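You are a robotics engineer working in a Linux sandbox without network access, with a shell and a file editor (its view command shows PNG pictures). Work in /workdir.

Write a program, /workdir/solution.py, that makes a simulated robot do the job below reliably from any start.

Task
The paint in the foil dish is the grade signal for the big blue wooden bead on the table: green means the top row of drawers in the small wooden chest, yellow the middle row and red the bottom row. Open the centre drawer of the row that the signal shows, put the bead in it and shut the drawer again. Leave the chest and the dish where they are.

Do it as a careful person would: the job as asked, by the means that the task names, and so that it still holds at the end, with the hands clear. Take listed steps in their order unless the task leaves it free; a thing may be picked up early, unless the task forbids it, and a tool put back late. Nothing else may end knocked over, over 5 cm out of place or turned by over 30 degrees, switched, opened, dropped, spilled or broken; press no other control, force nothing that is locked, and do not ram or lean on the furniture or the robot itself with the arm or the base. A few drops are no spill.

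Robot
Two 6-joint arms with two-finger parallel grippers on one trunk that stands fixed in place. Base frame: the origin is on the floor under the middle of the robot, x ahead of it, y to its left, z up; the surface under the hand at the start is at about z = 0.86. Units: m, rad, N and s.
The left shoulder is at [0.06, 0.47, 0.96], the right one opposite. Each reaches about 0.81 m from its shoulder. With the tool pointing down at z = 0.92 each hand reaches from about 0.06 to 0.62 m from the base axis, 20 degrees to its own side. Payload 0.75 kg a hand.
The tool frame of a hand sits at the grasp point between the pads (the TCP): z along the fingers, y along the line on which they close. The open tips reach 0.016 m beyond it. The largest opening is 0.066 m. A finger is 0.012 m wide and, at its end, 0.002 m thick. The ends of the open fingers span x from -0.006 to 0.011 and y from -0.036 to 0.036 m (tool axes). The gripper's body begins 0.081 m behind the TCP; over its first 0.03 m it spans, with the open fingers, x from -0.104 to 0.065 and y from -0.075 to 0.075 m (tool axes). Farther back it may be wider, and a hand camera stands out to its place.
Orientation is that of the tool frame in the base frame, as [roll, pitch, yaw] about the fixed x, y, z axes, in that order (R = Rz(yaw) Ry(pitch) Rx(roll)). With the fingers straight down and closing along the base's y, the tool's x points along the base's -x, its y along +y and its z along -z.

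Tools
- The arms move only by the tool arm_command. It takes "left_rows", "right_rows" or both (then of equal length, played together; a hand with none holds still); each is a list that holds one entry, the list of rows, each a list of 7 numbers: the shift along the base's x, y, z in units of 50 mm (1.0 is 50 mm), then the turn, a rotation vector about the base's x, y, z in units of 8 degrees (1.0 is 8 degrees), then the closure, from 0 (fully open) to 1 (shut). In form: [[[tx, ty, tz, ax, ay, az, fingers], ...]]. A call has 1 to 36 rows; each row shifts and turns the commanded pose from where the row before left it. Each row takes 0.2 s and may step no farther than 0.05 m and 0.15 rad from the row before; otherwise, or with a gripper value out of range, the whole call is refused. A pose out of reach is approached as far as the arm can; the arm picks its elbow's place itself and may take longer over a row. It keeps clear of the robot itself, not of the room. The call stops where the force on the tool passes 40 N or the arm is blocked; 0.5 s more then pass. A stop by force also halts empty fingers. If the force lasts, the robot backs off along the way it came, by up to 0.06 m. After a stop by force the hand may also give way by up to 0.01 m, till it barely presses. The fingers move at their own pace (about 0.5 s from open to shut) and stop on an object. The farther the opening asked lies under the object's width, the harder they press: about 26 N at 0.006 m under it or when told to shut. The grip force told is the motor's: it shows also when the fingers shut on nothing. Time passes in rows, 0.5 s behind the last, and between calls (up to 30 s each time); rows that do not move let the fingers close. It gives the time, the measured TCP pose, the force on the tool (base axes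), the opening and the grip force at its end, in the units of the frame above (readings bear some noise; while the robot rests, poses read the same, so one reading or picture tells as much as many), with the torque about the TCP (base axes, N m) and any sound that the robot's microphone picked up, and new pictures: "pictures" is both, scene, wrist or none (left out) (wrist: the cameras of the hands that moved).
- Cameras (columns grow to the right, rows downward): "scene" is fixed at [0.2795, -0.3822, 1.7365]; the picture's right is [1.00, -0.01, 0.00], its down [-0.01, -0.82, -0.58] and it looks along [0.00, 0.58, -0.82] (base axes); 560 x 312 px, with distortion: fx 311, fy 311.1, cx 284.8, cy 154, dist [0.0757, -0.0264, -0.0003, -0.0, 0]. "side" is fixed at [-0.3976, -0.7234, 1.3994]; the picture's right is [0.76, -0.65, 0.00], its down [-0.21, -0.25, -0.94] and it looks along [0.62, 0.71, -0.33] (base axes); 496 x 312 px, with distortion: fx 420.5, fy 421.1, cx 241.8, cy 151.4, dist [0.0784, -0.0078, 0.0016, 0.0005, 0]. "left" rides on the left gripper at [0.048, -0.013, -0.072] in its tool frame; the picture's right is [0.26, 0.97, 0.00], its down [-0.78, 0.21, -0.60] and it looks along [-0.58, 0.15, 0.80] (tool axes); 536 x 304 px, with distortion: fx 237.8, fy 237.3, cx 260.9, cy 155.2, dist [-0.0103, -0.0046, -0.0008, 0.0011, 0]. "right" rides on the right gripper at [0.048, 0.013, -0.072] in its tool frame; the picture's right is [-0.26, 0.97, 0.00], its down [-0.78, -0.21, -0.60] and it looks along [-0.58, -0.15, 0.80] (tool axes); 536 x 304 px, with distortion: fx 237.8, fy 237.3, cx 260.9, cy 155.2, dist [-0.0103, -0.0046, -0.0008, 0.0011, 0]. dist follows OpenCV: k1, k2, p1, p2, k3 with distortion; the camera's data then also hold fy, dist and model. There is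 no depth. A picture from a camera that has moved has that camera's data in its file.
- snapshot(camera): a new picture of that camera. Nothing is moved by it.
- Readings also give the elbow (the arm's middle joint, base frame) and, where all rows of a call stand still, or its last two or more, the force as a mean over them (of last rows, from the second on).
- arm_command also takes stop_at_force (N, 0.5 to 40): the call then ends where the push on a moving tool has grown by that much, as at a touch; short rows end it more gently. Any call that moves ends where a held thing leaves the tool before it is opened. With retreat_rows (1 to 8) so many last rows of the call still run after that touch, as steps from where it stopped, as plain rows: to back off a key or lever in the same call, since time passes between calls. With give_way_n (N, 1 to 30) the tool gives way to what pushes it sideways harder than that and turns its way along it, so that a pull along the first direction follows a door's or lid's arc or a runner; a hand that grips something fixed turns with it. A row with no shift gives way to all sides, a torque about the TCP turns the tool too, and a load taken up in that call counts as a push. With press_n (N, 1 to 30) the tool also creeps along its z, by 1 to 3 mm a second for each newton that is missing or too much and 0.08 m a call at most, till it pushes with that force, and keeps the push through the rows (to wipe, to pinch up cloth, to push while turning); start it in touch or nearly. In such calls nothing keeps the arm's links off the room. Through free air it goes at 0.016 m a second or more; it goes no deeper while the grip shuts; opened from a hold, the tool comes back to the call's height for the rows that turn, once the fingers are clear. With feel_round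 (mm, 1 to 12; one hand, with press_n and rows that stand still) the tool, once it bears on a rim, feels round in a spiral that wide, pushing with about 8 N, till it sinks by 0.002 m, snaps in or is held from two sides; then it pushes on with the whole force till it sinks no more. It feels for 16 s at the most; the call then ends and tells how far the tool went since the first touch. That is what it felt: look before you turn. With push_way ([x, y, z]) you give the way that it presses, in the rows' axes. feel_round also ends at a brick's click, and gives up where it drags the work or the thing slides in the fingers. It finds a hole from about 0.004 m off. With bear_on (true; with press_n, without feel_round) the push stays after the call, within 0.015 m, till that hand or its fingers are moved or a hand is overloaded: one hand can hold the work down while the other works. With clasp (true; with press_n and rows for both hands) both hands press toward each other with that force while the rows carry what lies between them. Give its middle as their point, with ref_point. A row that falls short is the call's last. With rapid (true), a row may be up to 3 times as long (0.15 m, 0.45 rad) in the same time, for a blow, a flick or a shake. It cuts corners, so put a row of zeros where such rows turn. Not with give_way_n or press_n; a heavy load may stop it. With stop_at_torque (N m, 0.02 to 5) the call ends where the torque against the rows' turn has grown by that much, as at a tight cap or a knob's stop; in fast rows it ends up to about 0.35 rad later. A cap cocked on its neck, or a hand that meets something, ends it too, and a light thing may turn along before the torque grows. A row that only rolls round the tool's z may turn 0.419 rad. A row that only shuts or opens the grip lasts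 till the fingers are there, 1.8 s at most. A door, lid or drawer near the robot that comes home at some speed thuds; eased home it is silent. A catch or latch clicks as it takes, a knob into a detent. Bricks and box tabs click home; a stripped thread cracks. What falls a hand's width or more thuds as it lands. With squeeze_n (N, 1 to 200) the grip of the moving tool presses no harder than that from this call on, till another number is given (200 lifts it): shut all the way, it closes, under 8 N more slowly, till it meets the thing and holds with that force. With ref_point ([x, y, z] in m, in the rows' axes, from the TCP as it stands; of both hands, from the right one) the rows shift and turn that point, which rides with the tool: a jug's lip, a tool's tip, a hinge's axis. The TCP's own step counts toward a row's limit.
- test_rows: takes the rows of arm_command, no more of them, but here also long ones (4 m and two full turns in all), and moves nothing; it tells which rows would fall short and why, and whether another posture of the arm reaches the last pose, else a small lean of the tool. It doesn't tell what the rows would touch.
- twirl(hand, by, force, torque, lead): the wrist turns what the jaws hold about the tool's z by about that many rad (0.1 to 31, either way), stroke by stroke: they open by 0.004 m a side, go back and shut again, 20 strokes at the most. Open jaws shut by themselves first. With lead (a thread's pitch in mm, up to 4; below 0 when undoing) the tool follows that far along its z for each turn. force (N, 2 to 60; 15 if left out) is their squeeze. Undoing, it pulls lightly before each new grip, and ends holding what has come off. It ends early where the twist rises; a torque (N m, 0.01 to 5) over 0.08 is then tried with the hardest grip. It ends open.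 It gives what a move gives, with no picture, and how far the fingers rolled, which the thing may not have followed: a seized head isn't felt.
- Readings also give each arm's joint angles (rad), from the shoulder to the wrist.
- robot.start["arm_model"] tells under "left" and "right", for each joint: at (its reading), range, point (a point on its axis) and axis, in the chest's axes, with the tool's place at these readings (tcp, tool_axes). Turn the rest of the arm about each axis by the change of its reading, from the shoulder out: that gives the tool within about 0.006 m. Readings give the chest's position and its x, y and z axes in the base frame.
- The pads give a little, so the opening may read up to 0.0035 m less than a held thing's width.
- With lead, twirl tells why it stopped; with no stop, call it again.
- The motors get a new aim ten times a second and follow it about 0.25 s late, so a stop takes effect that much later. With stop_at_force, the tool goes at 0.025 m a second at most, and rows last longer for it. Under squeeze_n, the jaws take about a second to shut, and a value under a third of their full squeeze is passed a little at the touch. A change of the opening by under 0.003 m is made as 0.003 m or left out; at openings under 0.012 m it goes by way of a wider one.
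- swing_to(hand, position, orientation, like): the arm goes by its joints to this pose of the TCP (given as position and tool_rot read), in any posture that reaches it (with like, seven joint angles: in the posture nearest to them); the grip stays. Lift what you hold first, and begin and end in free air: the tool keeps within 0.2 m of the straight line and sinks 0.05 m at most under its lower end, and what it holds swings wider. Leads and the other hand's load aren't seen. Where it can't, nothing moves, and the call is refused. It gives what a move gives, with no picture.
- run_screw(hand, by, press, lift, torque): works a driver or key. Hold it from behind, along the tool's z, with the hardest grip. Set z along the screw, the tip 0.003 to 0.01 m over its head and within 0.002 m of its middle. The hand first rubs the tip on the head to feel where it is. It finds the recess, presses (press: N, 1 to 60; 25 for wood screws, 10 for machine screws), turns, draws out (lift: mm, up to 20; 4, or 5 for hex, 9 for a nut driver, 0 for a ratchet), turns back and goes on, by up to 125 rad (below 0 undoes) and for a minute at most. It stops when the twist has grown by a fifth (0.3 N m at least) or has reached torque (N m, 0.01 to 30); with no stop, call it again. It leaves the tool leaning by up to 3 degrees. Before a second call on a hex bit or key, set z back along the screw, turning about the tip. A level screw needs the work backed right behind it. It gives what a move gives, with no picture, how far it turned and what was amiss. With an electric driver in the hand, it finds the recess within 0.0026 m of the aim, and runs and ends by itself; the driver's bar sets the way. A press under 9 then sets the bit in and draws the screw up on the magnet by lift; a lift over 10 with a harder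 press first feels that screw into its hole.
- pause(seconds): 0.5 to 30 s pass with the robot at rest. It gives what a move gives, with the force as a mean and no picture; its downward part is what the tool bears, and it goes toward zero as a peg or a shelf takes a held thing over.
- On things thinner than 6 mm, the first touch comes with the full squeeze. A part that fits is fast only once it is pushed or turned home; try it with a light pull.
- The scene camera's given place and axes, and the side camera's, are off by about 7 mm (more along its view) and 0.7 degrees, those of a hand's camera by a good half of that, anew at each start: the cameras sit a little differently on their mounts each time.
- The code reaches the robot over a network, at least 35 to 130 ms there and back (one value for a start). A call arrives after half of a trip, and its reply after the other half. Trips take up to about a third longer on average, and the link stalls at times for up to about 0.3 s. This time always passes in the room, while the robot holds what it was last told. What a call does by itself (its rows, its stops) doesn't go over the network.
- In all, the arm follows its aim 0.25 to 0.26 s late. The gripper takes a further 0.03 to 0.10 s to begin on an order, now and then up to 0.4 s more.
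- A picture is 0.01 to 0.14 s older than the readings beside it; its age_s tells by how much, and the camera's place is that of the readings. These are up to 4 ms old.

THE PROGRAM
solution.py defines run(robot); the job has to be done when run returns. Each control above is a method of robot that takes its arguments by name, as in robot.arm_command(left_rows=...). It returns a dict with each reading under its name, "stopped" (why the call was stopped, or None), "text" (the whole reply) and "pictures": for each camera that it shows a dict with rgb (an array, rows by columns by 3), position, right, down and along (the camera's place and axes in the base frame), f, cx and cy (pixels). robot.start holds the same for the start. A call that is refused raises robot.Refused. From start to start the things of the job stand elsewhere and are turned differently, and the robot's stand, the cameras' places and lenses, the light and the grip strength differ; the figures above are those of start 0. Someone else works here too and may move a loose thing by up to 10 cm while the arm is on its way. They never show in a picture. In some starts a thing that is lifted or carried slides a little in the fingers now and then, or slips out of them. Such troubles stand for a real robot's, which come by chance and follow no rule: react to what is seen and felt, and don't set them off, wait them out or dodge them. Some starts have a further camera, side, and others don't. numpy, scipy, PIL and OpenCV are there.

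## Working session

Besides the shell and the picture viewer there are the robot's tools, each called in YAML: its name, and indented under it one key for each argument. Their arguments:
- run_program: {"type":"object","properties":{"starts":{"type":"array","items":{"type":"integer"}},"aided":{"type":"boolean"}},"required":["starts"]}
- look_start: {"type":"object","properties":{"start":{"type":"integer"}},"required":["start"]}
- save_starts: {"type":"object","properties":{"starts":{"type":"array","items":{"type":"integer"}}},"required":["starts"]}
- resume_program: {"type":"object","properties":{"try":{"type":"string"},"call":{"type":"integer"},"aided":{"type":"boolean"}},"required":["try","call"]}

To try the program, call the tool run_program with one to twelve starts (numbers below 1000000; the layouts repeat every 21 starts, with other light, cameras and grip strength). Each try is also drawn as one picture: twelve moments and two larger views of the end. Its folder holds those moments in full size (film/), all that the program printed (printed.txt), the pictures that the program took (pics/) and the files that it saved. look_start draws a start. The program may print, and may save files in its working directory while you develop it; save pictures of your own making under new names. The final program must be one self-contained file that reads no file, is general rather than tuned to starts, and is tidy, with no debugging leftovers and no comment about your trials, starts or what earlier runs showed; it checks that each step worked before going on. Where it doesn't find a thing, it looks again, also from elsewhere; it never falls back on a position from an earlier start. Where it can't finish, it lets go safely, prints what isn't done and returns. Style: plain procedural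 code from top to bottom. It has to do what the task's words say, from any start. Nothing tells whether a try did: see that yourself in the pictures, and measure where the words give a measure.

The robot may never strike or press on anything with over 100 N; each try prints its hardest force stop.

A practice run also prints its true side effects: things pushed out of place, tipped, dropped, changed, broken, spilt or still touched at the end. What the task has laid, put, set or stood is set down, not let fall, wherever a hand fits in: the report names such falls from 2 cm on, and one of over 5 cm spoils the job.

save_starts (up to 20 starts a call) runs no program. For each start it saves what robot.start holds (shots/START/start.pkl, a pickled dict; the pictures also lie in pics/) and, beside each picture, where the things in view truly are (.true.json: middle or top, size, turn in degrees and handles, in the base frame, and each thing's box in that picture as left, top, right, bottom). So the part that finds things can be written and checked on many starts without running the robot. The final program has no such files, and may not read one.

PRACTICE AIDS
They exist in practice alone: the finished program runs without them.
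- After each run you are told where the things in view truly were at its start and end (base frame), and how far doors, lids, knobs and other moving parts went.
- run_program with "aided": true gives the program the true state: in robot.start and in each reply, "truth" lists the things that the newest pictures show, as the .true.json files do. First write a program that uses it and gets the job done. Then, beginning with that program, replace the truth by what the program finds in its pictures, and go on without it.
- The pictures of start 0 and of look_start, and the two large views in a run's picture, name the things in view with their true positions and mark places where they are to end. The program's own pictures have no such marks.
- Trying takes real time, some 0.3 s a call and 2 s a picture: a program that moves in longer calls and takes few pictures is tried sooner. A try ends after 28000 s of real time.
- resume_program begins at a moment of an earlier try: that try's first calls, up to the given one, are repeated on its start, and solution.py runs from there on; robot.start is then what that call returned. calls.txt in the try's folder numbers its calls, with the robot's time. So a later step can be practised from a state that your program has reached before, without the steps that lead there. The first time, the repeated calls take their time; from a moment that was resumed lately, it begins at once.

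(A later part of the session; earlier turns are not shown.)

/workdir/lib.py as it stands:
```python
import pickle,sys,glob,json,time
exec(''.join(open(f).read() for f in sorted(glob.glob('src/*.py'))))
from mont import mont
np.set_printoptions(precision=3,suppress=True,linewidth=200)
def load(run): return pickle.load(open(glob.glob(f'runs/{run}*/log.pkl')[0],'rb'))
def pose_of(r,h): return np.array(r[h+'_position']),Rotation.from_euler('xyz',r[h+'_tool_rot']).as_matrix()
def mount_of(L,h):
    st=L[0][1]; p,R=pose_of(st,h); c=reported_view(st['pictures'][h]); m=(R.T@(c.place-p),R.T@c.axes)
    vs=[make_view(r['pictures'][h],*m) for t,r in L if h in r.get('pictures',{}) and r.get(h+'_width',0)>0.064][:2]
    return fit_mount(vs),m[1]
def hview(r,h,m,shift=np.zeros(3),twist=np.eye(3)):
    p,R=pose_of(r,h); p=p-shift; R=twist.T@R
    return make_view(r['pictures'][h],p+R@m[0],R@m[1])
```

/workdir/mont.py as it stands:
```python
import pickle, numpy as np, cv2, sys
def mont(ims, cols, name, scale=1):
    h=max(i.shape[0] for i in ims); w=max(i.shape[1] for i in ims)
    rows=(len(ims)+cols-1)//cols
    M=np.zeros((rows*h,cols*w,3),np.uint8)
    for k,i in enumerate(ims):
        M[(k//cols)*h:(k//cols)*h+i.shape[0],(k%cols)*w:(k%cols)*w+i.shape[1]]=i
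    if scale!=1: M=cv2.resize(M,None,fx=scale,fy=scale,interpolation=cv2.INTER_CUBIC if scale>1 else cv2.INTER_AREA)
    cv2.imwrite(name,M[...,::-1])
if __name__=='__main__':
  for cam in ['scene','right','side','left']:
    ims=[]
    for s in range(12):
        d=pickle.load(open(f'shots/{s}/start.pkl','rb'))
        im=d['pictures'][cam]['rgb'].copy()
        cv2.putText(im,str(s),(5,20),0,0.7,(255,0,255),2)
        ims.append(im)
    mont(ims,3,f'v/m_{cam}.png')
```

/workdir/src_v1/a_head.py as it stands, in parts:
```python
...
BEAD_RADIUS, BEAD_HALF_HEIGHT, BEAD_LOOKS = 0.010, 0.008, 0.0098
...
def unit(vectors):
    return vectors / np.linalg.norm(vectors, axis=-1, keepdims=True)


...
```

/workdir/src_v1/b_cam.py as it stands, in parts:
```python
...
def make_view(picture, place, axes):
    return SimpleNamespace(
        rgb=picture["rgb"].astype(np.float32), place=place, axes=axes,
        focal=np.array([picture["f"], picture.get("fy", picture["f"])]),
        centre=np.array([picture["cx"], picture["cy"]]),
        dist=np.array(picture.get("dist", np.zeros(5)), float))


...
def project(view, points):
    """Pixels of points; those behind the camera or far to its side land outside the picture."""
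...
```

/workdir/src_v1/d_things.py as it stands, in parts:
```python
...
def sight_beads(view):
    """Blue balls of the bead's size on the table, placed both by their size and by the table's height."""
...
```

run_program:
  starts: [4,6,8,9,10,11]
  aided: true

```text
start 4: the program ran to its end; ended at 258 s after 173 calls; force stops 0; side effects: big bead blue was dropped, not set down; big bead was let fall 7 cm into its place; picture: runs/008_start4/film.png
truly, at the start (base frame, m): blanks drawer middle [0.535, 0.04, 0.949], slid to 0.0 (shut 0.0, open 0.11); big bead middle [0.34, -0.16, 0.868], turned 180.0 degrees; badges drawer middle [0.535, -0.084, 1.013], slid to 0.0 (shut 0.0, open 0.11); pegs drawer middle [0.535, -0.084, 0.949], slid to 0.0 (shut 0.0, open 0.11); beads drawer middle [0.535, 0.04, 1.013], slid to 0.0 (shut 0.0, open 0.11); foil dish middle [0.35, -0.34, 0.872], turned 180.0 degrees; erasers drawer middle [0.535, -0.084, 0.885], slid to 0.0 (shut 0.0, open 0.11); glue stick cap middle [0.54, -0.32, 0.943], turned -90.0 degrees; small wooden chest middle [0.54, 0.04, 0.959], turned 180.0 degrees; pictures drawer middle [0.535, 0.164, 1.013], slid to 0.0 (shut 0.0, open 0.11); flower painting middle [0.555, 0.32, 0.86], turned -169.0 degrees; glue stick middle [0.54, -0.32, 0.904], turned -90.0 degrees; blunt pencil middle [0.558, -0.223, 0.864], turned -91.0 degrees; spools drawer middle [0.535, 0.04, 0.885], slid to 0.0 (shut 0.0, open 0.11); buttons drawer middle [0.535, 0.164, 0.949], slid to 0.0 (shut 0.0, open 0.11); blunt pencil middle [0.578, -0.191, 0.864], turned -97.0 degrees
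truly, at the end (base frame, m): blanks drawer middle [0.535, 0.04, 0.949], slid to 0.0 (shut 0.0, open 0.11); foil dish middle [0.35, -0.34, 0.872], turned 180.0 degrees; glue stick cap middle [0.54, -0.32, 0.943], turned -90.0 degrees; rubber stamp middle [0.54, -0.42, 0.899], turned -102.0 degrees; glue stick middle [0.54, -0.32, 0.904], turned -90.0 degrees
truly, parts that move: blanks drawer slides from 0 (shut) to 110 (open) mm: 0 at the start, 0 to 103.8 on the way, 0 at the end; badges drawer slides from 0 (shut) to 110 (open) mm: 0 at the start, 0 to 0 on the way, 0 at the end; pegs drawer slides from 0 (shut) to 110 (open) mm: 0 at the start, 0 to 0 on the way, 0 at the end; beads drawer slides from 0 (shut) to 110 (open) mm: 0 at the start, 0 to 0 on the way, 0 at the end; erasers drawer slides from 0 (shut) to 110 (open) mm: 0 at the start, 0 to 0 on the way, 0 at the end; pictures drawer slides from 0 (shut) to 110 (open) mm: 0 at the start, 0 to 0 on the way, 0 at the end; spools drawer slides from 0 (shut) to 110 (open) mm: 0 at the start, 0 to 0 on the way, 0 at the end; buttons drawer slides from 0 (shut) to 110 (open) mm: 0 at the start, 0 to 0 on the way, 0 at the end
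The paint is yellow.
Not done: the bead is lost
calls 174 time 258.4 cpu 30

start 6: the program ran to its end; ended at 139 s after 87 calls; force stops 0; side effects: none; picture: runs/008_start6/film.png
truly, at the start (base frame, m): blanks drawer middle [0.535, 0.04, 0.949], slid to 0.0 (shut 0.0, open 0.11); big bead middle [0.34, -0.16, 0.868], turned -180.0 degrees; badges drawer middle [0.535, -0.084, 1.013], slid to 0.0 (shut 0.0, open 0.11); beads drawer middle [0.535, 0.04, 1.013], slid to 0.0 (shut 0.0, open 0.11); pictures drawer middle [0.535, 0.164, 1.013], slid to 0.0 (shut 0.0, open 0.11); pegs drawer middle [0.535, -0.084, 0.949], slid to 0.0 (shut 0.0, open 0.11); buttons drawer middle [0.535, 0.164, 0.949], slid to 0.0 (shut 0.0, open 0.11); small wooden chest middle [0.54, 0.04, 0.959], turned -180.0 degrees; erasers drawer middle [0.535, -0.084, 0.885], slid to 0.0 (shut 0.0, open 0.11); spools drawer middle [0.535, 0.04, 0.885], slid to 0.0 (shut 0.0, open 0.11); corks drawer middle [0.535, 0.164, 0.885], slid to 0.0 (shut 0.0, open 0.11); foil dish middle [0.35, -0.34, 0.872], turned -180.0 degrees; glue stick cap middle [0.54, -0.32, 0.943], turned -90.0 degrees; blunt pencil middle [0.558, -0.222, 0.864], turned -91.0 degrees; blunt pencil middle [0.578, -0.191, 0.864], turned -97.0 degrees; glue stick middle [0.54, -0.32, 0.904], turned -90.0 degrees
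truly, at the end (base frame, m): blanks drawer middle [0.536, 0.039, 0.949], slid to 0.0 (shut 0.0, open 0.11); big bead middle [0.532, 0.04, 0.943], turned -131.0 degrees; foil dish middle [0.35, -0.34, 0.872], turned -180.0 degrees; glue stick cap middle [0.54, -0.32, 0.943], turned -90.0 degrees; rubber stamp middle [0.54, -0.42, 0.899], turned -102.0 degrees; glue stick middle [0.54, -0.32, 0.904], turned -90.0 degrees; pictures drawer middle [0.535, 0.163, 1.013], slid to 0.0 (shut 0.0, open 0.11); buttons drawer middle [0.535, 0.163, 0.949], slid to 0.0 (shut 0.0, open 0.11); flower painting middle [0.555, 0.32, 0.86], turned -169.0 degrees
truly, parts that move: blanks drawer slides from 0 (shut) to 110 (open) mm: 0 at the start, 0 to 104.9 on the way, 0 at the end; badges drawer slides from 0 (shut) to 110 (open) mm: 0 at the start, 0 to 0 on the way, 0 at the end; beads drawer slides from 0 (shut) to 110 (open) mm: 0 at the start, 0 to 0 on the way, 0 at the end; pictures drawer slides from 0 (shut) to 110 (open) mm: 0 at the start, 0 to 0 on the way, 0 at the end; pegs drawer slides from 0 (shut) to 110 (open) mm: 0 at the start, 0 to 0 on the way, 0 at the end; buttons drawer slides from 0 (shut) to 110 (open) mm: 0 at the start, 0 to 0 on the way, 0 at the end; erasers drawer slides from 0 (shut) to 110 (open) mm: 0 at the start, 0 to 0 on the way, 0 at the end; spools drawer slides from 0 (shut) to 110 (open) mm: 0 at the start, 0 to 0 on the way, 0 at the end
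The paint is yellow.
The bead is in its drawer and the drawer is shut.
calls 88 time 138.5 cpu 27

start 8: the program ran to its end; ended at 232 s after 143 calls; force stops 0; side effects: big bead blue was dropped, not set down; big bead was let fall 6 cm into its place; picture: runs/008_start8/film.png
truly, at the start (base frame, m): blanks drawer middle [0.535, 0.04, 0.949], slid to 0.0 (shut 0.0, open 0.11); big bead middle [0.34, -0.16, 0.868], turned 180.0 degrees; beads drawer middle [0.535, 0.04, 1.013], slid to 0.0 (shut 0.0, open 0.11); pictures drawer middle [0.535, 0.164, 1.013], slid to 0.0 (shut 0.0, open 0.11); badges drawer middle [0.535, -0.084, 1.013], slid to 0.0 (shut 0.0, open 0.11); buttons drawer middle [0.535, 0.164, 0.949], slid to 0.0 (shut 0.0, open 0.11); small wooden chest middle [0.54, 0.04, 0.959], turned 180.0 degrees; pegs drawer middle [0.535, -0.084, 0.949], slid to 0.0 (shut 0.0, open 0.11); foil dish middle [0.35, -0.34, 0.872], turned 180.0 degrees; spools drawer middle [0.535, 0.04, 0.885], slid to 0.0 (shut 0.0, open 0.11); corks drawer middle [0.535, 0.164, 0.885], slid to 0.0 (shut 0.0, open 0.11); erasers drawer middle [0.535, -0.084, 0.885], slid to 0.0 (shut 0.0, open 0.11); glue stick cap middle [0.54, -0.32, 0.943], turned -90.0 degrees; glue stick middle [0.54, -0.32, 0.904], turned -90.0 degrees; blunt pencil middle [0.558, -0.223, 0.864], turned -91.0 degrees; blunt pencil middle [0.578, -0.191, 0.864], turned -97.0 degrees
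truly, at the end (base frame, m): blanks drawer middle [0.537, 0.037, 0.949], slid to 0.0 (shut 0.0, open 0.11); foil dish middle [0.35, -0.34, 0.872], turned 180.0 degrees; glue stick cap middle [0.54, -0.32, 0.943], turned -90.0 degrees; rubber stamp middle [0.54, -0.42, 0.899], turned -102.0 degrees; glue stick middle [0.54, -0.32, 0.904], turned -90.0 degrees; wooden plaque middle [0.56, -0.54, 0.864], turned 180.0 degrees
truly, parts that move: blanks drawer slides from 0 (shut) to 110 (open) mm: 0 at the start, 0 to 102.9 on the way, 0 at the end; beads drawer slides from 0 (shut) to 110 (open) mm: 0 at the start, 0 to 0 on the way, 0 at the end; pictures drawer slides from 0 (shut) to 110 (open) mm: 0 at the start, 0 to 0 on the way, 0 at the end; badges drawer slides from 0 (shut) to 110 (open) mm: 0 at the start, 0 to 0 on the way, 0 at the end; buttons drawer slides from 0 (shut) to 110 (open) mm: 0 at the start, 0 to 0 on the way, 0 at the end; pegs drawer slides from 0 (shut) to 110 (open) mm: 0 at the start, 0 to 0 on the way, 0 at the end; spools drawer slides from 0 (shut) to 110 (open) mm: 0 at the start, 0 to 0 on the way, 0 at the end; corks drawer slides from 0 (shut) to 110 (open) mm: 0 at the start, 0 to 0 on the way, 0 at the end
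The paint is yellow.
Not done: the bead is lost
calls 144 time 231.6 cpu 29

start 9: the program ran to its end; ended at 144 s after 96 calls; force stops 0; side effects: none; picture: runs/008_start9/film.png
truly, at the start (base frame, m): blanks drawer middle [0.535, 0.04, 0.949], slid to 0.0 (shut 0.0, open 0.11); big bead middle [0.34, -0.16, 0.868], turned -180.0 degrees; pictures drawer middle [0.535, 0.164, 1.013], slid to 0.0 (shut 0.0, open 0.11); beads drawer middle [0.535, 0.04, 1.013], slid to 0.0 (shut 0.0, open 0.11); badges drawer middle [0.535, -0.084, 1.013], slid to 0.0 (shut 0.0, open 0.11); buttons drawer middle [0.535, 0.164, 0.949], slid to 0.0 (shut 0.0, open 0.11); pegs drawer middle [0.535, -0.084, 0.949], slid to 0.0 (shut 0.0, open 0.11); small wooden chest middle [0.54, 0.04, 0.959], turned -180.0 degrees; foil dish middle [0.35, -0.34, 0.872], turned -180.0 degrees; corks drawer middle [0.535, 0.164, 0.885], slid to 0.0 (shut 0.0, open 0.11); spools drawer middle [0.535, 0.04, 0.885], slid to 0.0 (shut 0.0, open 0.11); erasers drawer middle [0.535, -0.084, 0.885], slid to 0.0 (shut 0.0, open 0.11); glue stick cap middle [0.54, -0.32, 0.943], turned -90.0 degrees; glue stick middle [0.54, -0.32, 0.904], turned -90.0 degrees; blunt pencil middle [0.558, -0.222, 0.864], turned -91.0 degrees; blunt pencil middle [0.578, -0.191, 0.864], turned -97.0 degrees
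truly, at the end (base frame, m): blanks drawer middle [0.536, 0.039, 0.949], slid to 0.0 (shut 0.0, open 0.11); big bead middle [0.537, 0.037, 0.943], turned -131.0 degrees; foil dish middle [0.35, -0.34, 0.872], turned -180.0 degrees; glue stick cap middle [0.54, -0.32, 0.943], turned -90.0 degrees; rubber stamp middle [0.54, -0.42, 0.899], turned -102.0 degrees; glue stick middle [0.54, -0.32, 0.904], turned -90.0 degrees; pictures drawer middle [0.535, 0.163, 1.013], slid to 0.0 (shut 0.0, open 0.11); buttons drawer middle [0.535, 0.163, 0.949], slid to 0.0 (shut 0.0, open 0.11); flower painting middle [0.555, 0.32, 0.86], turned -169.0 degrees
truly, parts that move: blanks drawer slides from 0 (shut) to 110 (open) mm: 0 at the start, 0 to 102.4 on the way, 0 at the end; pictures drawer slides from 0 (shut) to 110 (open) mm: 0 at the start, 0 to 0 on the way, 0 at the end; beads drawer slides from 0 (shut) to 110 (open) mm: 0 at the start, 0 to 0 on the way, 0 at the end; badges drawer slides from 0 (shut) to 110 (open) mm: 0 at the start, 0 to 0 on the way, 0 at the end; buttons drawer slides from 0 (shut) to 110 (open) mm: 0 at the start, 0 to 0 on the way, 0 at the end; pegs drawer slides from 0 (shut) to 110 (open) mm: 0 at the start, 0 to 0 on the way, 0 at the end; corks drawer slides from 0 (shut) to 110 (open) mm: 0 at the start, 0 to 0 on the way, 0 at the end; spools drawer slides from 0 (shut) to 110 (open) mm: 0 at the start, 0 to 0 on the way, 0 at the end
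The paint is yellow.
The bead is in its drawer and the drawer is shut.
calls 97 time 143.7 cpu 29

start 10: the program ran to its end; ended at 313 s after 251 calls; force stops 0; side effects: none; picture: runs/008_start10/film.png
truly, at the start (base frame, m): blanks drawer middle [0.535, 0.04, 0.949], slid to 0.0 (shut 0.0, open 0.11); big bead middle [0.34, -0.16, 0.868], turned 180.0 degrees; pictures drawer middle [0.535, 0.164, 1.013], slid to 0.0 (shut 0.0, open 0.11); beads drawer middle [0.535, 0.04, 1.013], slid to 0.0 (shut 0.0, open 0.11); badges drawer middle [0.535, -0.084, 1.013], slid to 0.0 (shut 0.0, open 0.11); buttons drawer middle [0.535, 0.164, 0.949], slid to 0.0 (shut 0.0, open 0.11); small wooden chest middle [0.54, 0.04, 0.959], turned 180.0 degrees; pegs drawer middle [0.535, -0.084, 0.949], slid to 0.0 (shut 0.0, open 0.11); foil dish middle [0.35, -0.34, 0.872], turned 180.0 degrees; corks drawer middle [0.535, 0.164, 0.885], slid to 0.0 (shut 0.0, open 0.11); spools drawer middle [0.535, 0.04, 0.885], slid to 0.0 (shut 0.0, open 0.11); erasers drawer middle [0.535, -0.084, 0.885], slid to 0.0 (shut 0.0, open 0.11); glue stick cap middle [0.54, -0.32, 0.943], turned -90.0 degrees; glue stick middle [0.54, -0.32, 0.904], turned -90.0 degrees; blunt pencil middle [0.558, -0.223, 0.864], turned -91.0 degrees
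truly, at the end (base frame, m): blanks drawer middle [0.433, 0.039, 0.949], slid to 0.102 (shut 0.0, open 0.11); big bead middle [0.408, -0.139, 0.868], turned -177.0 degrees; blanks drawer top [0.434, 0.039, 0.935], turned -180.0 degrees; badge blank middle [0.406, 0.015, 0.937], turned -180.0 degrees; pegs drawer middle [0.535, -0.085, 0.949], slid to 0.0 (shut 0.0, open 0.11); erasers drawer middle [0.535, -0.085, 0.885], slid to 0.0 (shut 0.0, open 0.11); badges drawer middle [0.535, -0.085, 1.013], slid to 0.0 (shut 0.0, open 0.11); foil dish middle [0.35, -0.34, 0.872], turned 180.0 degrees; badge blank middle [0.406, 0.063, 0.937], turned -180.0 degrees; blunt pencil middle [0.558, -0.223, 0.864], turned -91.0 degrees; blunt pencil middle [0.578, -0.191, 0.864], turned -97.0 degrees; blunt pencil middle [0.571, -0.259, 0.864], turned -82.0 degrees; glue stick cap middle [0.54, -0.32, 0.943], turned -90.0 degrees; glue stick middle [0.54, -0.32, 0.904], turned -90.0 degrees; spools drawer middle [0.535, 0.039, 0.885], slid to 0.0 (shut 0.0, open 0.11); small wooden chest middle [0.54, 0.039, 0.959], turned -180.0 degrees
truly, parts that move: blanks drawer slides from 0 (shut) to 110 (open) mm: 0 at the start, 0 to 102 on the way, 102 at the end; pictures drawer slides from 0 (shut) to 110 (open) mm: 0 at the start, 0 to 0 on the way, 0 at the end; beads drawer slides from 0 (shut) to 110 (open) mm: 0 at the start, 0 to 0 on the way, 0 at the end; badges drawer slides from 0 (shut) to 110 (open) mm: 0 at the start, 0 to 0 on the way, 0 at the end; buttons drawer slides from 0 (shut) to 110 (open) mm: 0 at the start, 0 to 0 on the way, 0 at the end; pegs drawer slides from 0 (shut) to 110 (open) mm: 0 at the start, 0 to 0 on the way, 0 at the end; corks drawer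 slides from 0 (shut) to 110 (open) mm: 0 at the start, 0 to 0 on the way, 0 at the end; spools drawer slides from 0 (shut) to 110 (open) mm: 0 at the start, 0 to 0 on the way, 0 at the end
The paint is yellow.
Not done: the bead doesn't stay in the fingers
calls 252 time 313.1 cpu 63

start 11: the program ran to its end; ended at 230 s after 132 calls; force stops 0; side effects: big bead blue was dropped, not set down; big bead was let fall 7 cm into its place; picture: runs/008_start11/film.png
truly, at the start (base frame, m): blanks drawer middle [0.535, 0.04, 0.949], slid to 0.0 (shut 0.0, open 0.11); big bead middle [0.34, -0.16, 0.868], turned 180.0 degrees; badges drawer middle [0.535, -0.084, 1.013], slid to 0.0 (shut 0.0, open 0.11); pictures drawer middle [0.535, 0.164, 1.013], slid to 0.0 (shut 0.0, open 0.11); beads drawer middle [0.535, 0.04, 1.013], slid to 0.0 (shut 0.0, open 0.11); pegs drawer middle [0.535, -0.084, 0.949], slid to 0.0 (shut 0.0, open 0.11); buttons drawer middle [0.535, 0.164, 0.949], slid to 0.0 (shut 0.0, open 0.11); small wooden chest middle [0.54, 0.04, 0.959], turned 180.0 degrees; foil dish middle [0.35, -0.34, 0.872], turned 180.0 degrees; erasers drawer middle [0.535, -0.084, 0.885], slid to 0.0 (shut 0.0, open 0.11); corks drawer middle [0.535, 0.164, 0.885], slid to 0.0 (shut 0.0, open 0.11); spools drawer middle [0.535, 0.04, 0.885], slid to 0.0 (shut 0.0, open 0.11); glue stick cap middle [0.54, -0.32, 0.943], turned -90.0 degrees; blunt pencil middle [0.558, -0.223, 0.864], turned -91.0 degrees; glue stick middle [0.54, -0.32, 0.904], turned -90.0 degrees; blunt pencil middle [0.578, -0.191, 0.864], turned -97.0 degrees
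truly, at the end (base frame, m): blanks drawer middle [0.535, 0.039, 0.949], slid to 0.0 (shut 0.0, open 0.11); foil dish middle [0.35, -0.34, 0.872], turned 180.0 degrees; glue stick cap middle [0.54, -0.32, 0.943], turned -90.0 degrees; rubber stamp middle [0.54, -0.42, 0.899], turned -102.0 degrees; glue stick middle [0.54, -0.32, 0.904], turned -90.0 degrees
truly, parts that move: blanks drawer slides from 0 (shut) to 110 (open) mm: 0 at the start, 0 to 103.1 on the way, 0 at the end; badges drawer slides from 0 (shut) to 110 (open) mm: 0 at the start, 0 to 0 on the way, 0 at the end; pictures drawer slides from 0 (shut) to 110 (open) mm: 0 at the start, 0 to 0 on the way, 0 at the end; beads drawer slides from 0 (shut) to 110 (open) mm: 0 at the start, 0 to 0 on the way, 0 at the end; pegs drawer slides from 0 (shut) to 110 (open) mm: 0 at the start, 0 to 0 on the way, 0 at the end; buttons drawer slides from 0 (shut) to 110 (open) mm: 0 at the start, 0 to 0 on the way, 0 at the end; erasers drawer slides from 0 (shut) to 110 (open) mm: 0 at the start, 0 to 0 on the way, 0 at the end; corks drawer slides from 0 (shut) to 110 (open) mm: 0 at the start, 0 to 0 on the way, 0 at the end
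The paint is yellow.
Not done: the bead is lost
calls 133 time 230.2 cpu 33
```

```bash
cd /workdir; for s in 4 8 11 10; do echo "=== $s"; grep -v -e look_at_front -e drawer_out -e adopt runs/008_start$s/trace.txt | cut -c1-150 | sed -n '8,52p'; done
```

```text
=== 4
 12   slide_drawer
 12     grip_knob
 21     -> grip_knob True w 0.017 heading -0.5
 31   -> slide_drawer out 103.9
 31   look_into_drawer
 35   -> see_contents 119
 35   -> plan_release left at [-29.3   0.   91. ] lean 24 toward -0 yaw -0 score 7.4
 39 pick_bead
 42   -> sight_bead True [ 314.6 -195.4  868. ] shiftz 7.0 in tool [  6.  -48.4  79.5]
 43 -> pick_bead False w 0.0457 left at [-105.6 -172.5    8. ] lean 45 toward -30 yaw -30 score 9.6
 43 pick_bead
 45   -> sight_bead True [ 320.8 -194.3  868. ] shiftz 5.8 in tool [-23.3   8.9  73.2]
 45   -> settle miss 42.8 lead [ 4.5 -2.3 29. ] F [6.5, -19.7, -3.9]
 46   -> sight_bead True [ 320.5 -193.9  868. ] shiftz 6.0 in tool [-23.    8.8  72.9]
 46   -> settle miss 60.7 lead [ 4.5 -2.4 28.9] F [4.8, -18.7, -3.5]
 47   -> sight_bead True [ 320.8 -194.3  868. ] shiftz 5.8 in tool [-23.2   8.8  73.5]
 47   -> settle miss 68.6 lead [ 4.5 -2.4 28.7] F [4.9, -16.7, -3.5]
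 48   -> sight_bead True [ 320.5 -194.1  868. ] shiftz 6.0 in tool [-22.9   8.7  73.4]
 48   -> settle miss 68.3 lead [ 4.5 -2.5 28.5] F [4.4, -17.6, -2.9]
 49   -> sight_bead True [ 320.3 -193.8  868. ] shiftz 6.1 in tool [-22.6   8.7  73.2]
 49   -> settle miss 68.0 lead [ 4.5 -2.5 28.4] F [4.7, -16.8, -3.9]
 50   -> sight_bead True [ 321.2 -195.   868. ] shiftz 5.5 in tool [-23.3   8.8  74.7]
 50   -> settle miss 69.7 lead [ 4.5 -2.6 28.3] F [3.9, -16.2, -2.6]
 51 -> pick_bead False w 0.0457 left at [-139.8 -207.4    8. ] lean 42 toward -60 yaw -60 score 15.3
 51 pick_bead
 53   -> sight_bead True [ 320.7 -192.9  868. ] shiftz 6.9 in tool [-6.5  2.3 84.7]
 56   -> sight_bead True [ 320.8 -190.9  868. ] shiftz 5.5 in tool [ 5.6  1.5 41.4]
 59   -> sight_bead True [ 326.  -196.4  868. ] shiftz 1.6 in tool [ 0.9  1.9 26.4]
 66   -> sight_bead True [ 321.4 -190.4  868. ] shiftz 3.3 in tool [10.6 -0.7  4.5]
 70   -> sight_bead True [ 322.8 -194.1  868. ] shiftz 2.8 in tool [ 0.6 -1.7 14.5]
 74   -> sight_bead True [ 321.3 -190.8  868. ] shiftz 3.0 in tool [ 6.5 -0.3  8.5]
 78 -> pick_bead False w 0.0457 left at [-133.2 -207.     8. ] lean 42 toward -60 yaw -60 score 11.3
 78 pick_bead
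 80   -> sight_bead True [ 318.2 -194.9  868. ] shiftz 6.7 in tool [-9.8 -5.1 86.1]
 83   -> sight_bead True [ 323.6 -196.1  868. ] shiftz 3.8 in tool [ 1.9  3.6 46.2]
 86   -> sight_bead True [ 321.  -192.2  868. ] shiftz 4.0 in tool [ 7.2  0.3 16.4]
 88   -> sight_bead True [ 321.2 -192.5  868. ] shiftz 3.8 in tool [ 3.1  0.3 12. ]
 90 -> pick_bead True w 0.0185 left at [-133.1 -202.7    8. ] lean 42 toward -50 yaw -50 score 15.4
 90 let_go_at
 94   -> settle miss 5.6 lead [-2.1  4.6 17.4] F [2.9, -7.8, -1.8]
 94   -> settle miss 30.8 lead [-2.1  4.6 17.4] F [2.9, -7.8, -1.8]
 94   -> settle miss 71.3 lead [-2.1  4.6 17.4] F [2.9, -7.8, -1.8]
 94   -> settle miss 84.8 lead [-2.1  4.6 17.4] F [2.9, -7.8, -1.8]
 96 -> let_go_at True
 96 bead_in_drawer
=== 8
 12   slide_drawer
 12     grip_knob
 20     -> grip_knob True w 0.0167 heading 0.3
 29   -> slide_drawer out 102.3
 29   look_into_drawer
 33   -> see_contents 106
 33   -> plan_release left at [-28.5   0.   91. ] lean 20 toward 0 yaw 0 score 8.8
 37 pick_bead
 40   -> sight_bead True [ 349.2 -151.5  868. ] shiftz 4.3 in tool [11.  13.7 85.4]
 41 -> pick_bead False w 0.0456 left at [-125.2 -219.1    8. ] lean 39 toward -50 yaw -50 score 20.1
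 41 pick_bead
 43   -> sight_bead True [ 348.1 -151.1  868. ] shiftz 5.1 in tool [-2.7  0.9 93.3]
 46   -> sight_bead True [ 349.  -153.2  868. ] shiftz 2.6 in tool [ 3.1 -0.6 45.2]
 49   -> sight_bead True [ 350.3 -154.6  868. ] shiftz 0.4 in tool [ 3.6  0.2 21.9]
 52   -> sight_bead True [ 352.8 -156.9  868. ] shiftz -1.2 in tool [ 2.2  0.9 14.3]
 59   -> sight_bead True [ 352.1 -156.   868. ] shiftz -1.0 in tool [ 5.4  1.  11.6]
 61 -> pick_bead True w 0.0183 left at [-124.7 -199.5    8. ] lean 33 toward -50 yaw -50 score 21.9
 61 let_go_at
 62   -> settle miss 19.0 lead [ 1.4  3.4 18.6] F [17.3, -26.5, 6.1]
 62   -> settle miss 20.8 lead [ 1.4  3.4 18.6] F [17.3, -26.5, 6.1]
 62   -> settle miss 60.1 lead [ 1.4  3.4 18.6] F [17.3, -26.5, 6.1]
 62   -> settle miss 73.5 lead [ 1.4  3.4 18.6] F [17.3, -26.5, 6.1]
 64 -> let_go_at True
 64 bead_in_drawer
 64   look_into_drawer
 67        TRUE big bead [375.  61. 944.] -94.0 90
 69 -> bead_in_drawer False
 69 search_bead
 95 -> search_bead False [ 352.1 -156.   868. ]
 95 shut_drawer
 95   slide_drawer
 95     grip_knob
104     -> grip_knob True w 0.0167 heading 0.4
115   -> slide_drawer out -0.9
115   face_chest
117        TRUE small wooden chest [542.  37. 959.] -179.0 0
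117   -> face_chest chest [473.1  48.5 860. ] 0.4
117 search_bead
143 -> search_bead False [ 352.1 -156.   868. ]
=== 11
 12   slide_drawer
 12     grip_knob
 21     -> grip_knob True w 0.0169 heading 0.3
 30   -> slide_drawer out 103.3
 30   look_into_drawer
 34   -> see_contents 119
 34   -> plan_release left at [-28.5  -0.   87. ] lean 20 toward 0 yaw 0 score 8.6
 38 pick_bead
 41   -> sight_bead True [ 337.6 -161.9  868. ] shiftz 3.3 in tool [ 1.6  5.  89.5]
 44   -> sight_bead True [ 337.9 -163.   868. ] shiftz 1.7 in tool [ 3.1  0.4 41.6]
 47   -> sight_bead True [ 342.8 -166.2  868. ] shiftz -2.4 in tool [ 2.4  1.9 25.9]
 50   -> sight_bead True [ 342.2 -166.   868. ] shiftz -2.0 in tool [ 4.6 -0.6 11.2]
 52 -> pick_bead True w 0.0184 left at [-129.4 -200.1    8. ] lean 36 toward -50 yaw -50 score 21.0
 52 let_go_at
 53   -> settle miss 20.3 lead [ 2.4  0.7 20.1] F [7.7, -12.0, -1.3]
 53   -> settle miss 20.1 lead [ 2.4  0.7 20.1] F [7.7, -12.0, -1.3]
 53   -> settle miss 59.1 lead [ 2.4  0.7 20.1] F [7.7, -12.0, -1.3]
 53   -> settle miss 72.5 lead [ 2.4  0.7 20.1] F [7.7, -12.0, -1.3]
 55 -> let_go_at True
 55 bead_in_drawer
 55   look_into_drawer
 58        TRUE big bead [377.  40. 943.] -134.0 0
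 60 -> bead_in_drawer False
 60 search_bead
 86 -> search_bead False [ 342.2 -166.   868. ]
 86 shut_drawer
 86   slide_drawer
 86     grip_knob
 95     -> grip_knob True w 0.0169 heading -0.2
104   -> slide_drawer out -0.4
104   face_chest
106        TRUE big bead [480.  40. 943.] -133.0 0
106        TRUE small wooden chest [540.  39. 959.] -180.0 0
106   -> face_chest chest [464.4  33.8 860. ] -0.2
106 search_bead
132 -> search_bead False [ 342.2 -166.   868. ]
=== 10
 12   slide_drawer
 12     grip_knob
 21     -> grip_knob True w 0.0171 heading 0.2
 30   -> slide_drawer out 102.4
 30   look_into_drawer
 32        TRUE small wooden chest [540.  39. 959.] -180.0 0
 34   -> see_contents 107
 34   -> plan_release left at [-31.3   0.   87. ] lean 20 toward 0 yaw 0 score 7.8
 38 pick_bead
 41   -> sight_bead True [ 338.3 -171.4  868. ] shiftz 2.2 in tool [-6.8 -9.4 91.3]
 44      TRUE big bead [ 408. -139.  868.] -177.0 0
 44   -> sight_bead False [ 338.3 -171.4  868. ] shiftz 2.2 in tool [ 4.   0.3 42.2]
 45 -> pick_bead False w 0.0461 left at [-119.5 -197.2    8. ] lean 39 toward -50 yaw -50 score 15.7
 45 search_bead
 50 -> search_bead True [ 413.5 -145.5  868. ]
 50 hand_over
 50   pick_bead
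 53     -> sight_bead True [ 406.7 -139.6  868. ] shiftz 6.7 in tool [ 4.9  5.5 87.5]
 56     -> sight_bead True [ 407.8 -138.6  868. ] shiftz 4.7 in tool [ 3.3  1.5 43.2]
 59     -> sight_bead True [ 418.4 -140.1  868. ] shiftz -0.9 in tool [-1.  -2.2 30.6]
 64     -> settle miss 5.1 lead [  6.8  -8.7 -16.9] F [-7.0, 8.5, 20.0]
 65     -> sight_bead True [ 415.4 -139.5  868. ] shiftz 0.8 in tool [ 7.9 -2.8  9.9]
 65     -> settle miss 5.5 lead [  6.8  -8.6 -16.9] F [-6.8, 8.0, 19.3]
 66     -> sight_bead True [ 415.4 -139.4  868. ] shiftz 0.7 in tool [ 7.8 -2.8 10. ]
 66     -> settle miss 5.4 lead [  6.9  -8.6 -16.9] F [-7.9, 6.8, 18.4]
 67     -> sight_bead True [ 414.4 -139.3  868. ] shiftz 1.1 in tool [ 8.4 -2.5  9. ]
 67     -> settle miss 5.9 lead [  6.9  -8.5 -16.9] F [-8.2, 6.4, 18.0]
 68   -> pick_bead False w 0.0461 right at [ -50.1 -175.1    8. ] lean 39 toward 0 yaw 0 score 18.1
 68 -> hand_over True
 68 hand_over
 68   pick_bead
 70     -> sight_bead True [ 408.3 -138.7  868. ] shiftz 4.5 in tool [-3.1  4.2 78.3]
 73     -> sight_bead True [ 411.1 -138.4  868. ] shiftz 2.8 in tool [ 3.4 -0.4 46.6]
 76     -> sight_bead True [ 420.5 -139.9  868. ] shiftz -1.0 in tool [-0.5 -2.3 28.7]
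 81     -> settle miss 5.2 lead [  5.2  -8.1 -18.4] F [-7.7, 6.6, 20.5]
 82     -> sight_bead True [ 416.2 -139.3  868. ] shiftz 0.2 in tool [ 9.6 -2.6  8.8]
 82     -> settle miss 7.1 lead [  5.2  -8.1 -18.4] F [-7.6, 6.4, 20.9]
 83     -> sight_bead True [ 416.2 -139.4  868. ] shiftz 0.2 in tool [ 9.5 -2.7  8.9]
 83     -> settle miss 7.0 lead [  5.3  -8.1 -18.4] F [-8.1, 6.0, 20.8]
 84     -> sight_bead True [ 416.3 -139.4  868. ] shiftz 0.2 in tool [ 9.5 -2.7  9. ]
 84     -> settle miss 6.9 lead [  5.3  -8.1 -18.4] F [-8.8, 6.4, 19.3]
 85   -> pick_bead False w 0.0461 right at [ -49.1 -168.9    8. ] lean 42 toward 0 yaw 0 score 15.9
 85 -> hand_over True
 85 hand_over
 85   pick_bead
```

```bash
cd /workdir; cat > t18.py <<'E'
from lib import *
ims=[]
for run,h,idx in [a.split(':') for a in sys.argv[1:]]:
    L=load(run); m=mount_of(L,h)
    for i in map(int,idx.split(',')):
        r=L[i][1]; v=make_view(r['pictures'][h],*m); vv=hview(r,h,m)
        S=sight_beads(vv)
        if not S: print(run,i,'none'); continue
        s=max(S,key=lambda s:s.roundness+5*s.by_size[2])
        p,R=pose_of(r,h); c=project(vv,s.by_size); d=s.by_size-vv.place; n=np.linalg.norm(d); d/=n
        a=unit(np.cross(d,[0,0,1.])); b=np.cross(d,a); t=np.linspace(0,2*np.pi,37)
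        ring=project(vv,s.by_size+BEAD_LOOKS*(np.outer(np.cos(t),a)+np.outer(np.sin(t),b)))
        k=4; x0,y0=(c-40).astype(int)
        im=cv2.copyMakeBorder(r['pictures'][h]['rgb'],50,50,50,50,0)[y0+50:y0+130,x0+50:x0+130]
        im=cv2.resize((255*(im/255.)**0.7).astype(np.uint8),None,fx=k,fy=k,interpolation=cv2.INTER_CUBIC)
        for q in ring: cv2.circle(im,tuple(((q-[x0,y0]+0.5)*k).astype(int).tolist()),1,(255,255,0),-1)
        im=im[::-1,::-1].copy(); cv2.putText(im,f'{run[4:]} {i} d={n*1000:.0f} r={s.roundness:.2f}',(5,15),0,0.5,(255,0,255),1); ims.append(im)
        print(run,i,'tcp',(p*1000).round(1),'bead',(s.by_size*1000).round(1),'tool',((s.by_size-p)@R*1000).round(1),round(s.roundness,2))
mont(ims,5,'v/t18.png')
E
python t18.py 008_start10:right:53,56,59,65,76 008_start11:left:41,44,47,50 008_start4:left:56,59,66,70,74,88
```

```text
008_start10 53 tcp [ 355.3 -146.6  945.6] bead [ 406.7 -139.6  874.7] tool [ 4.9  5.5 87.5] 0.97
008_start10 56 tcp [ 383.2 -140.5  908.4] bead [ 407.8 -138.6  872.7] tool [ 3.3  1.5 43.2] 0.95
008_start10 59 tcp [ 398.4 -138.3  890.3] bead [ 418.4 -140.1  867.1] tool [-1.  -2.2 30.6] 0.95
008_start10 65 tcp [ 414.9 -137.   881.5] bead [ 415.4 -139.5  868.8] tool [ 7.9 -2.8  9.9] 0.95
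008_start10 76 tcp [ 400.8 -137.9  888. ] bead [ 420.5 -139.9  867. ] tool [-0.5 -2.3 28.7] 0.88
008_start11 41 tcp [ 302.2 -119.8  944.7] bead [ 336.  -157.6  871.7] tool [ 1.8  4.9 88.7] 0.83
008_start11 44 tcp [ 324.6 -140.8  905.4] bead [ 337.7 -158.2  869.7] tool [ 3.1  0.5 41.7] 0.95
008_start11 47 tcp [ 333.7 -151.7  888.1] bead [ 343.1 -161.4  865.5] tool [ 2.2  1.9 26.2] 0.95
008_start11 50 tcp [ 341.5 -157.9  877.8] bead [ 343.  -161.   865.8] tool [ 4.3 -0.4 11.7] 0.95
008_start4 56 tcp [ 312.9 -155.6  908.2] bead [ 327.7 -175.6  874. ] tool [ 5.3  1.5 41.9] 0.95
008_start4 59 tcp [ 320.9 -166.8  890. ] bead [ 332.  -181.1  870.2] tool [ 0.6  2.  26.7] 0.92
008_start4 66 tcp [ 329.2 -178.3  881.8] bead [ 327.6 -174.4  871.1] tool [10.4 -0.7  4.8] 0.95
008_start4 70 tcp [ 324.6 -169.   881.8] bead [ 327.6 -177.4  871.1] tool [ 1.1 -1.9 13.7] 0.95
008_start4 74 tcp [ 326.  -173.9  881.7] bead [ 327.1 -174.8  871.1] tool [ 6.5 -0.3  8.6] 0.94
008_start4 88 tcp [ 322.3 -172.5  882.9] bead [ 327.  -176.8  872. ] tool [ 3.   0.4 12.3] 0.94
```

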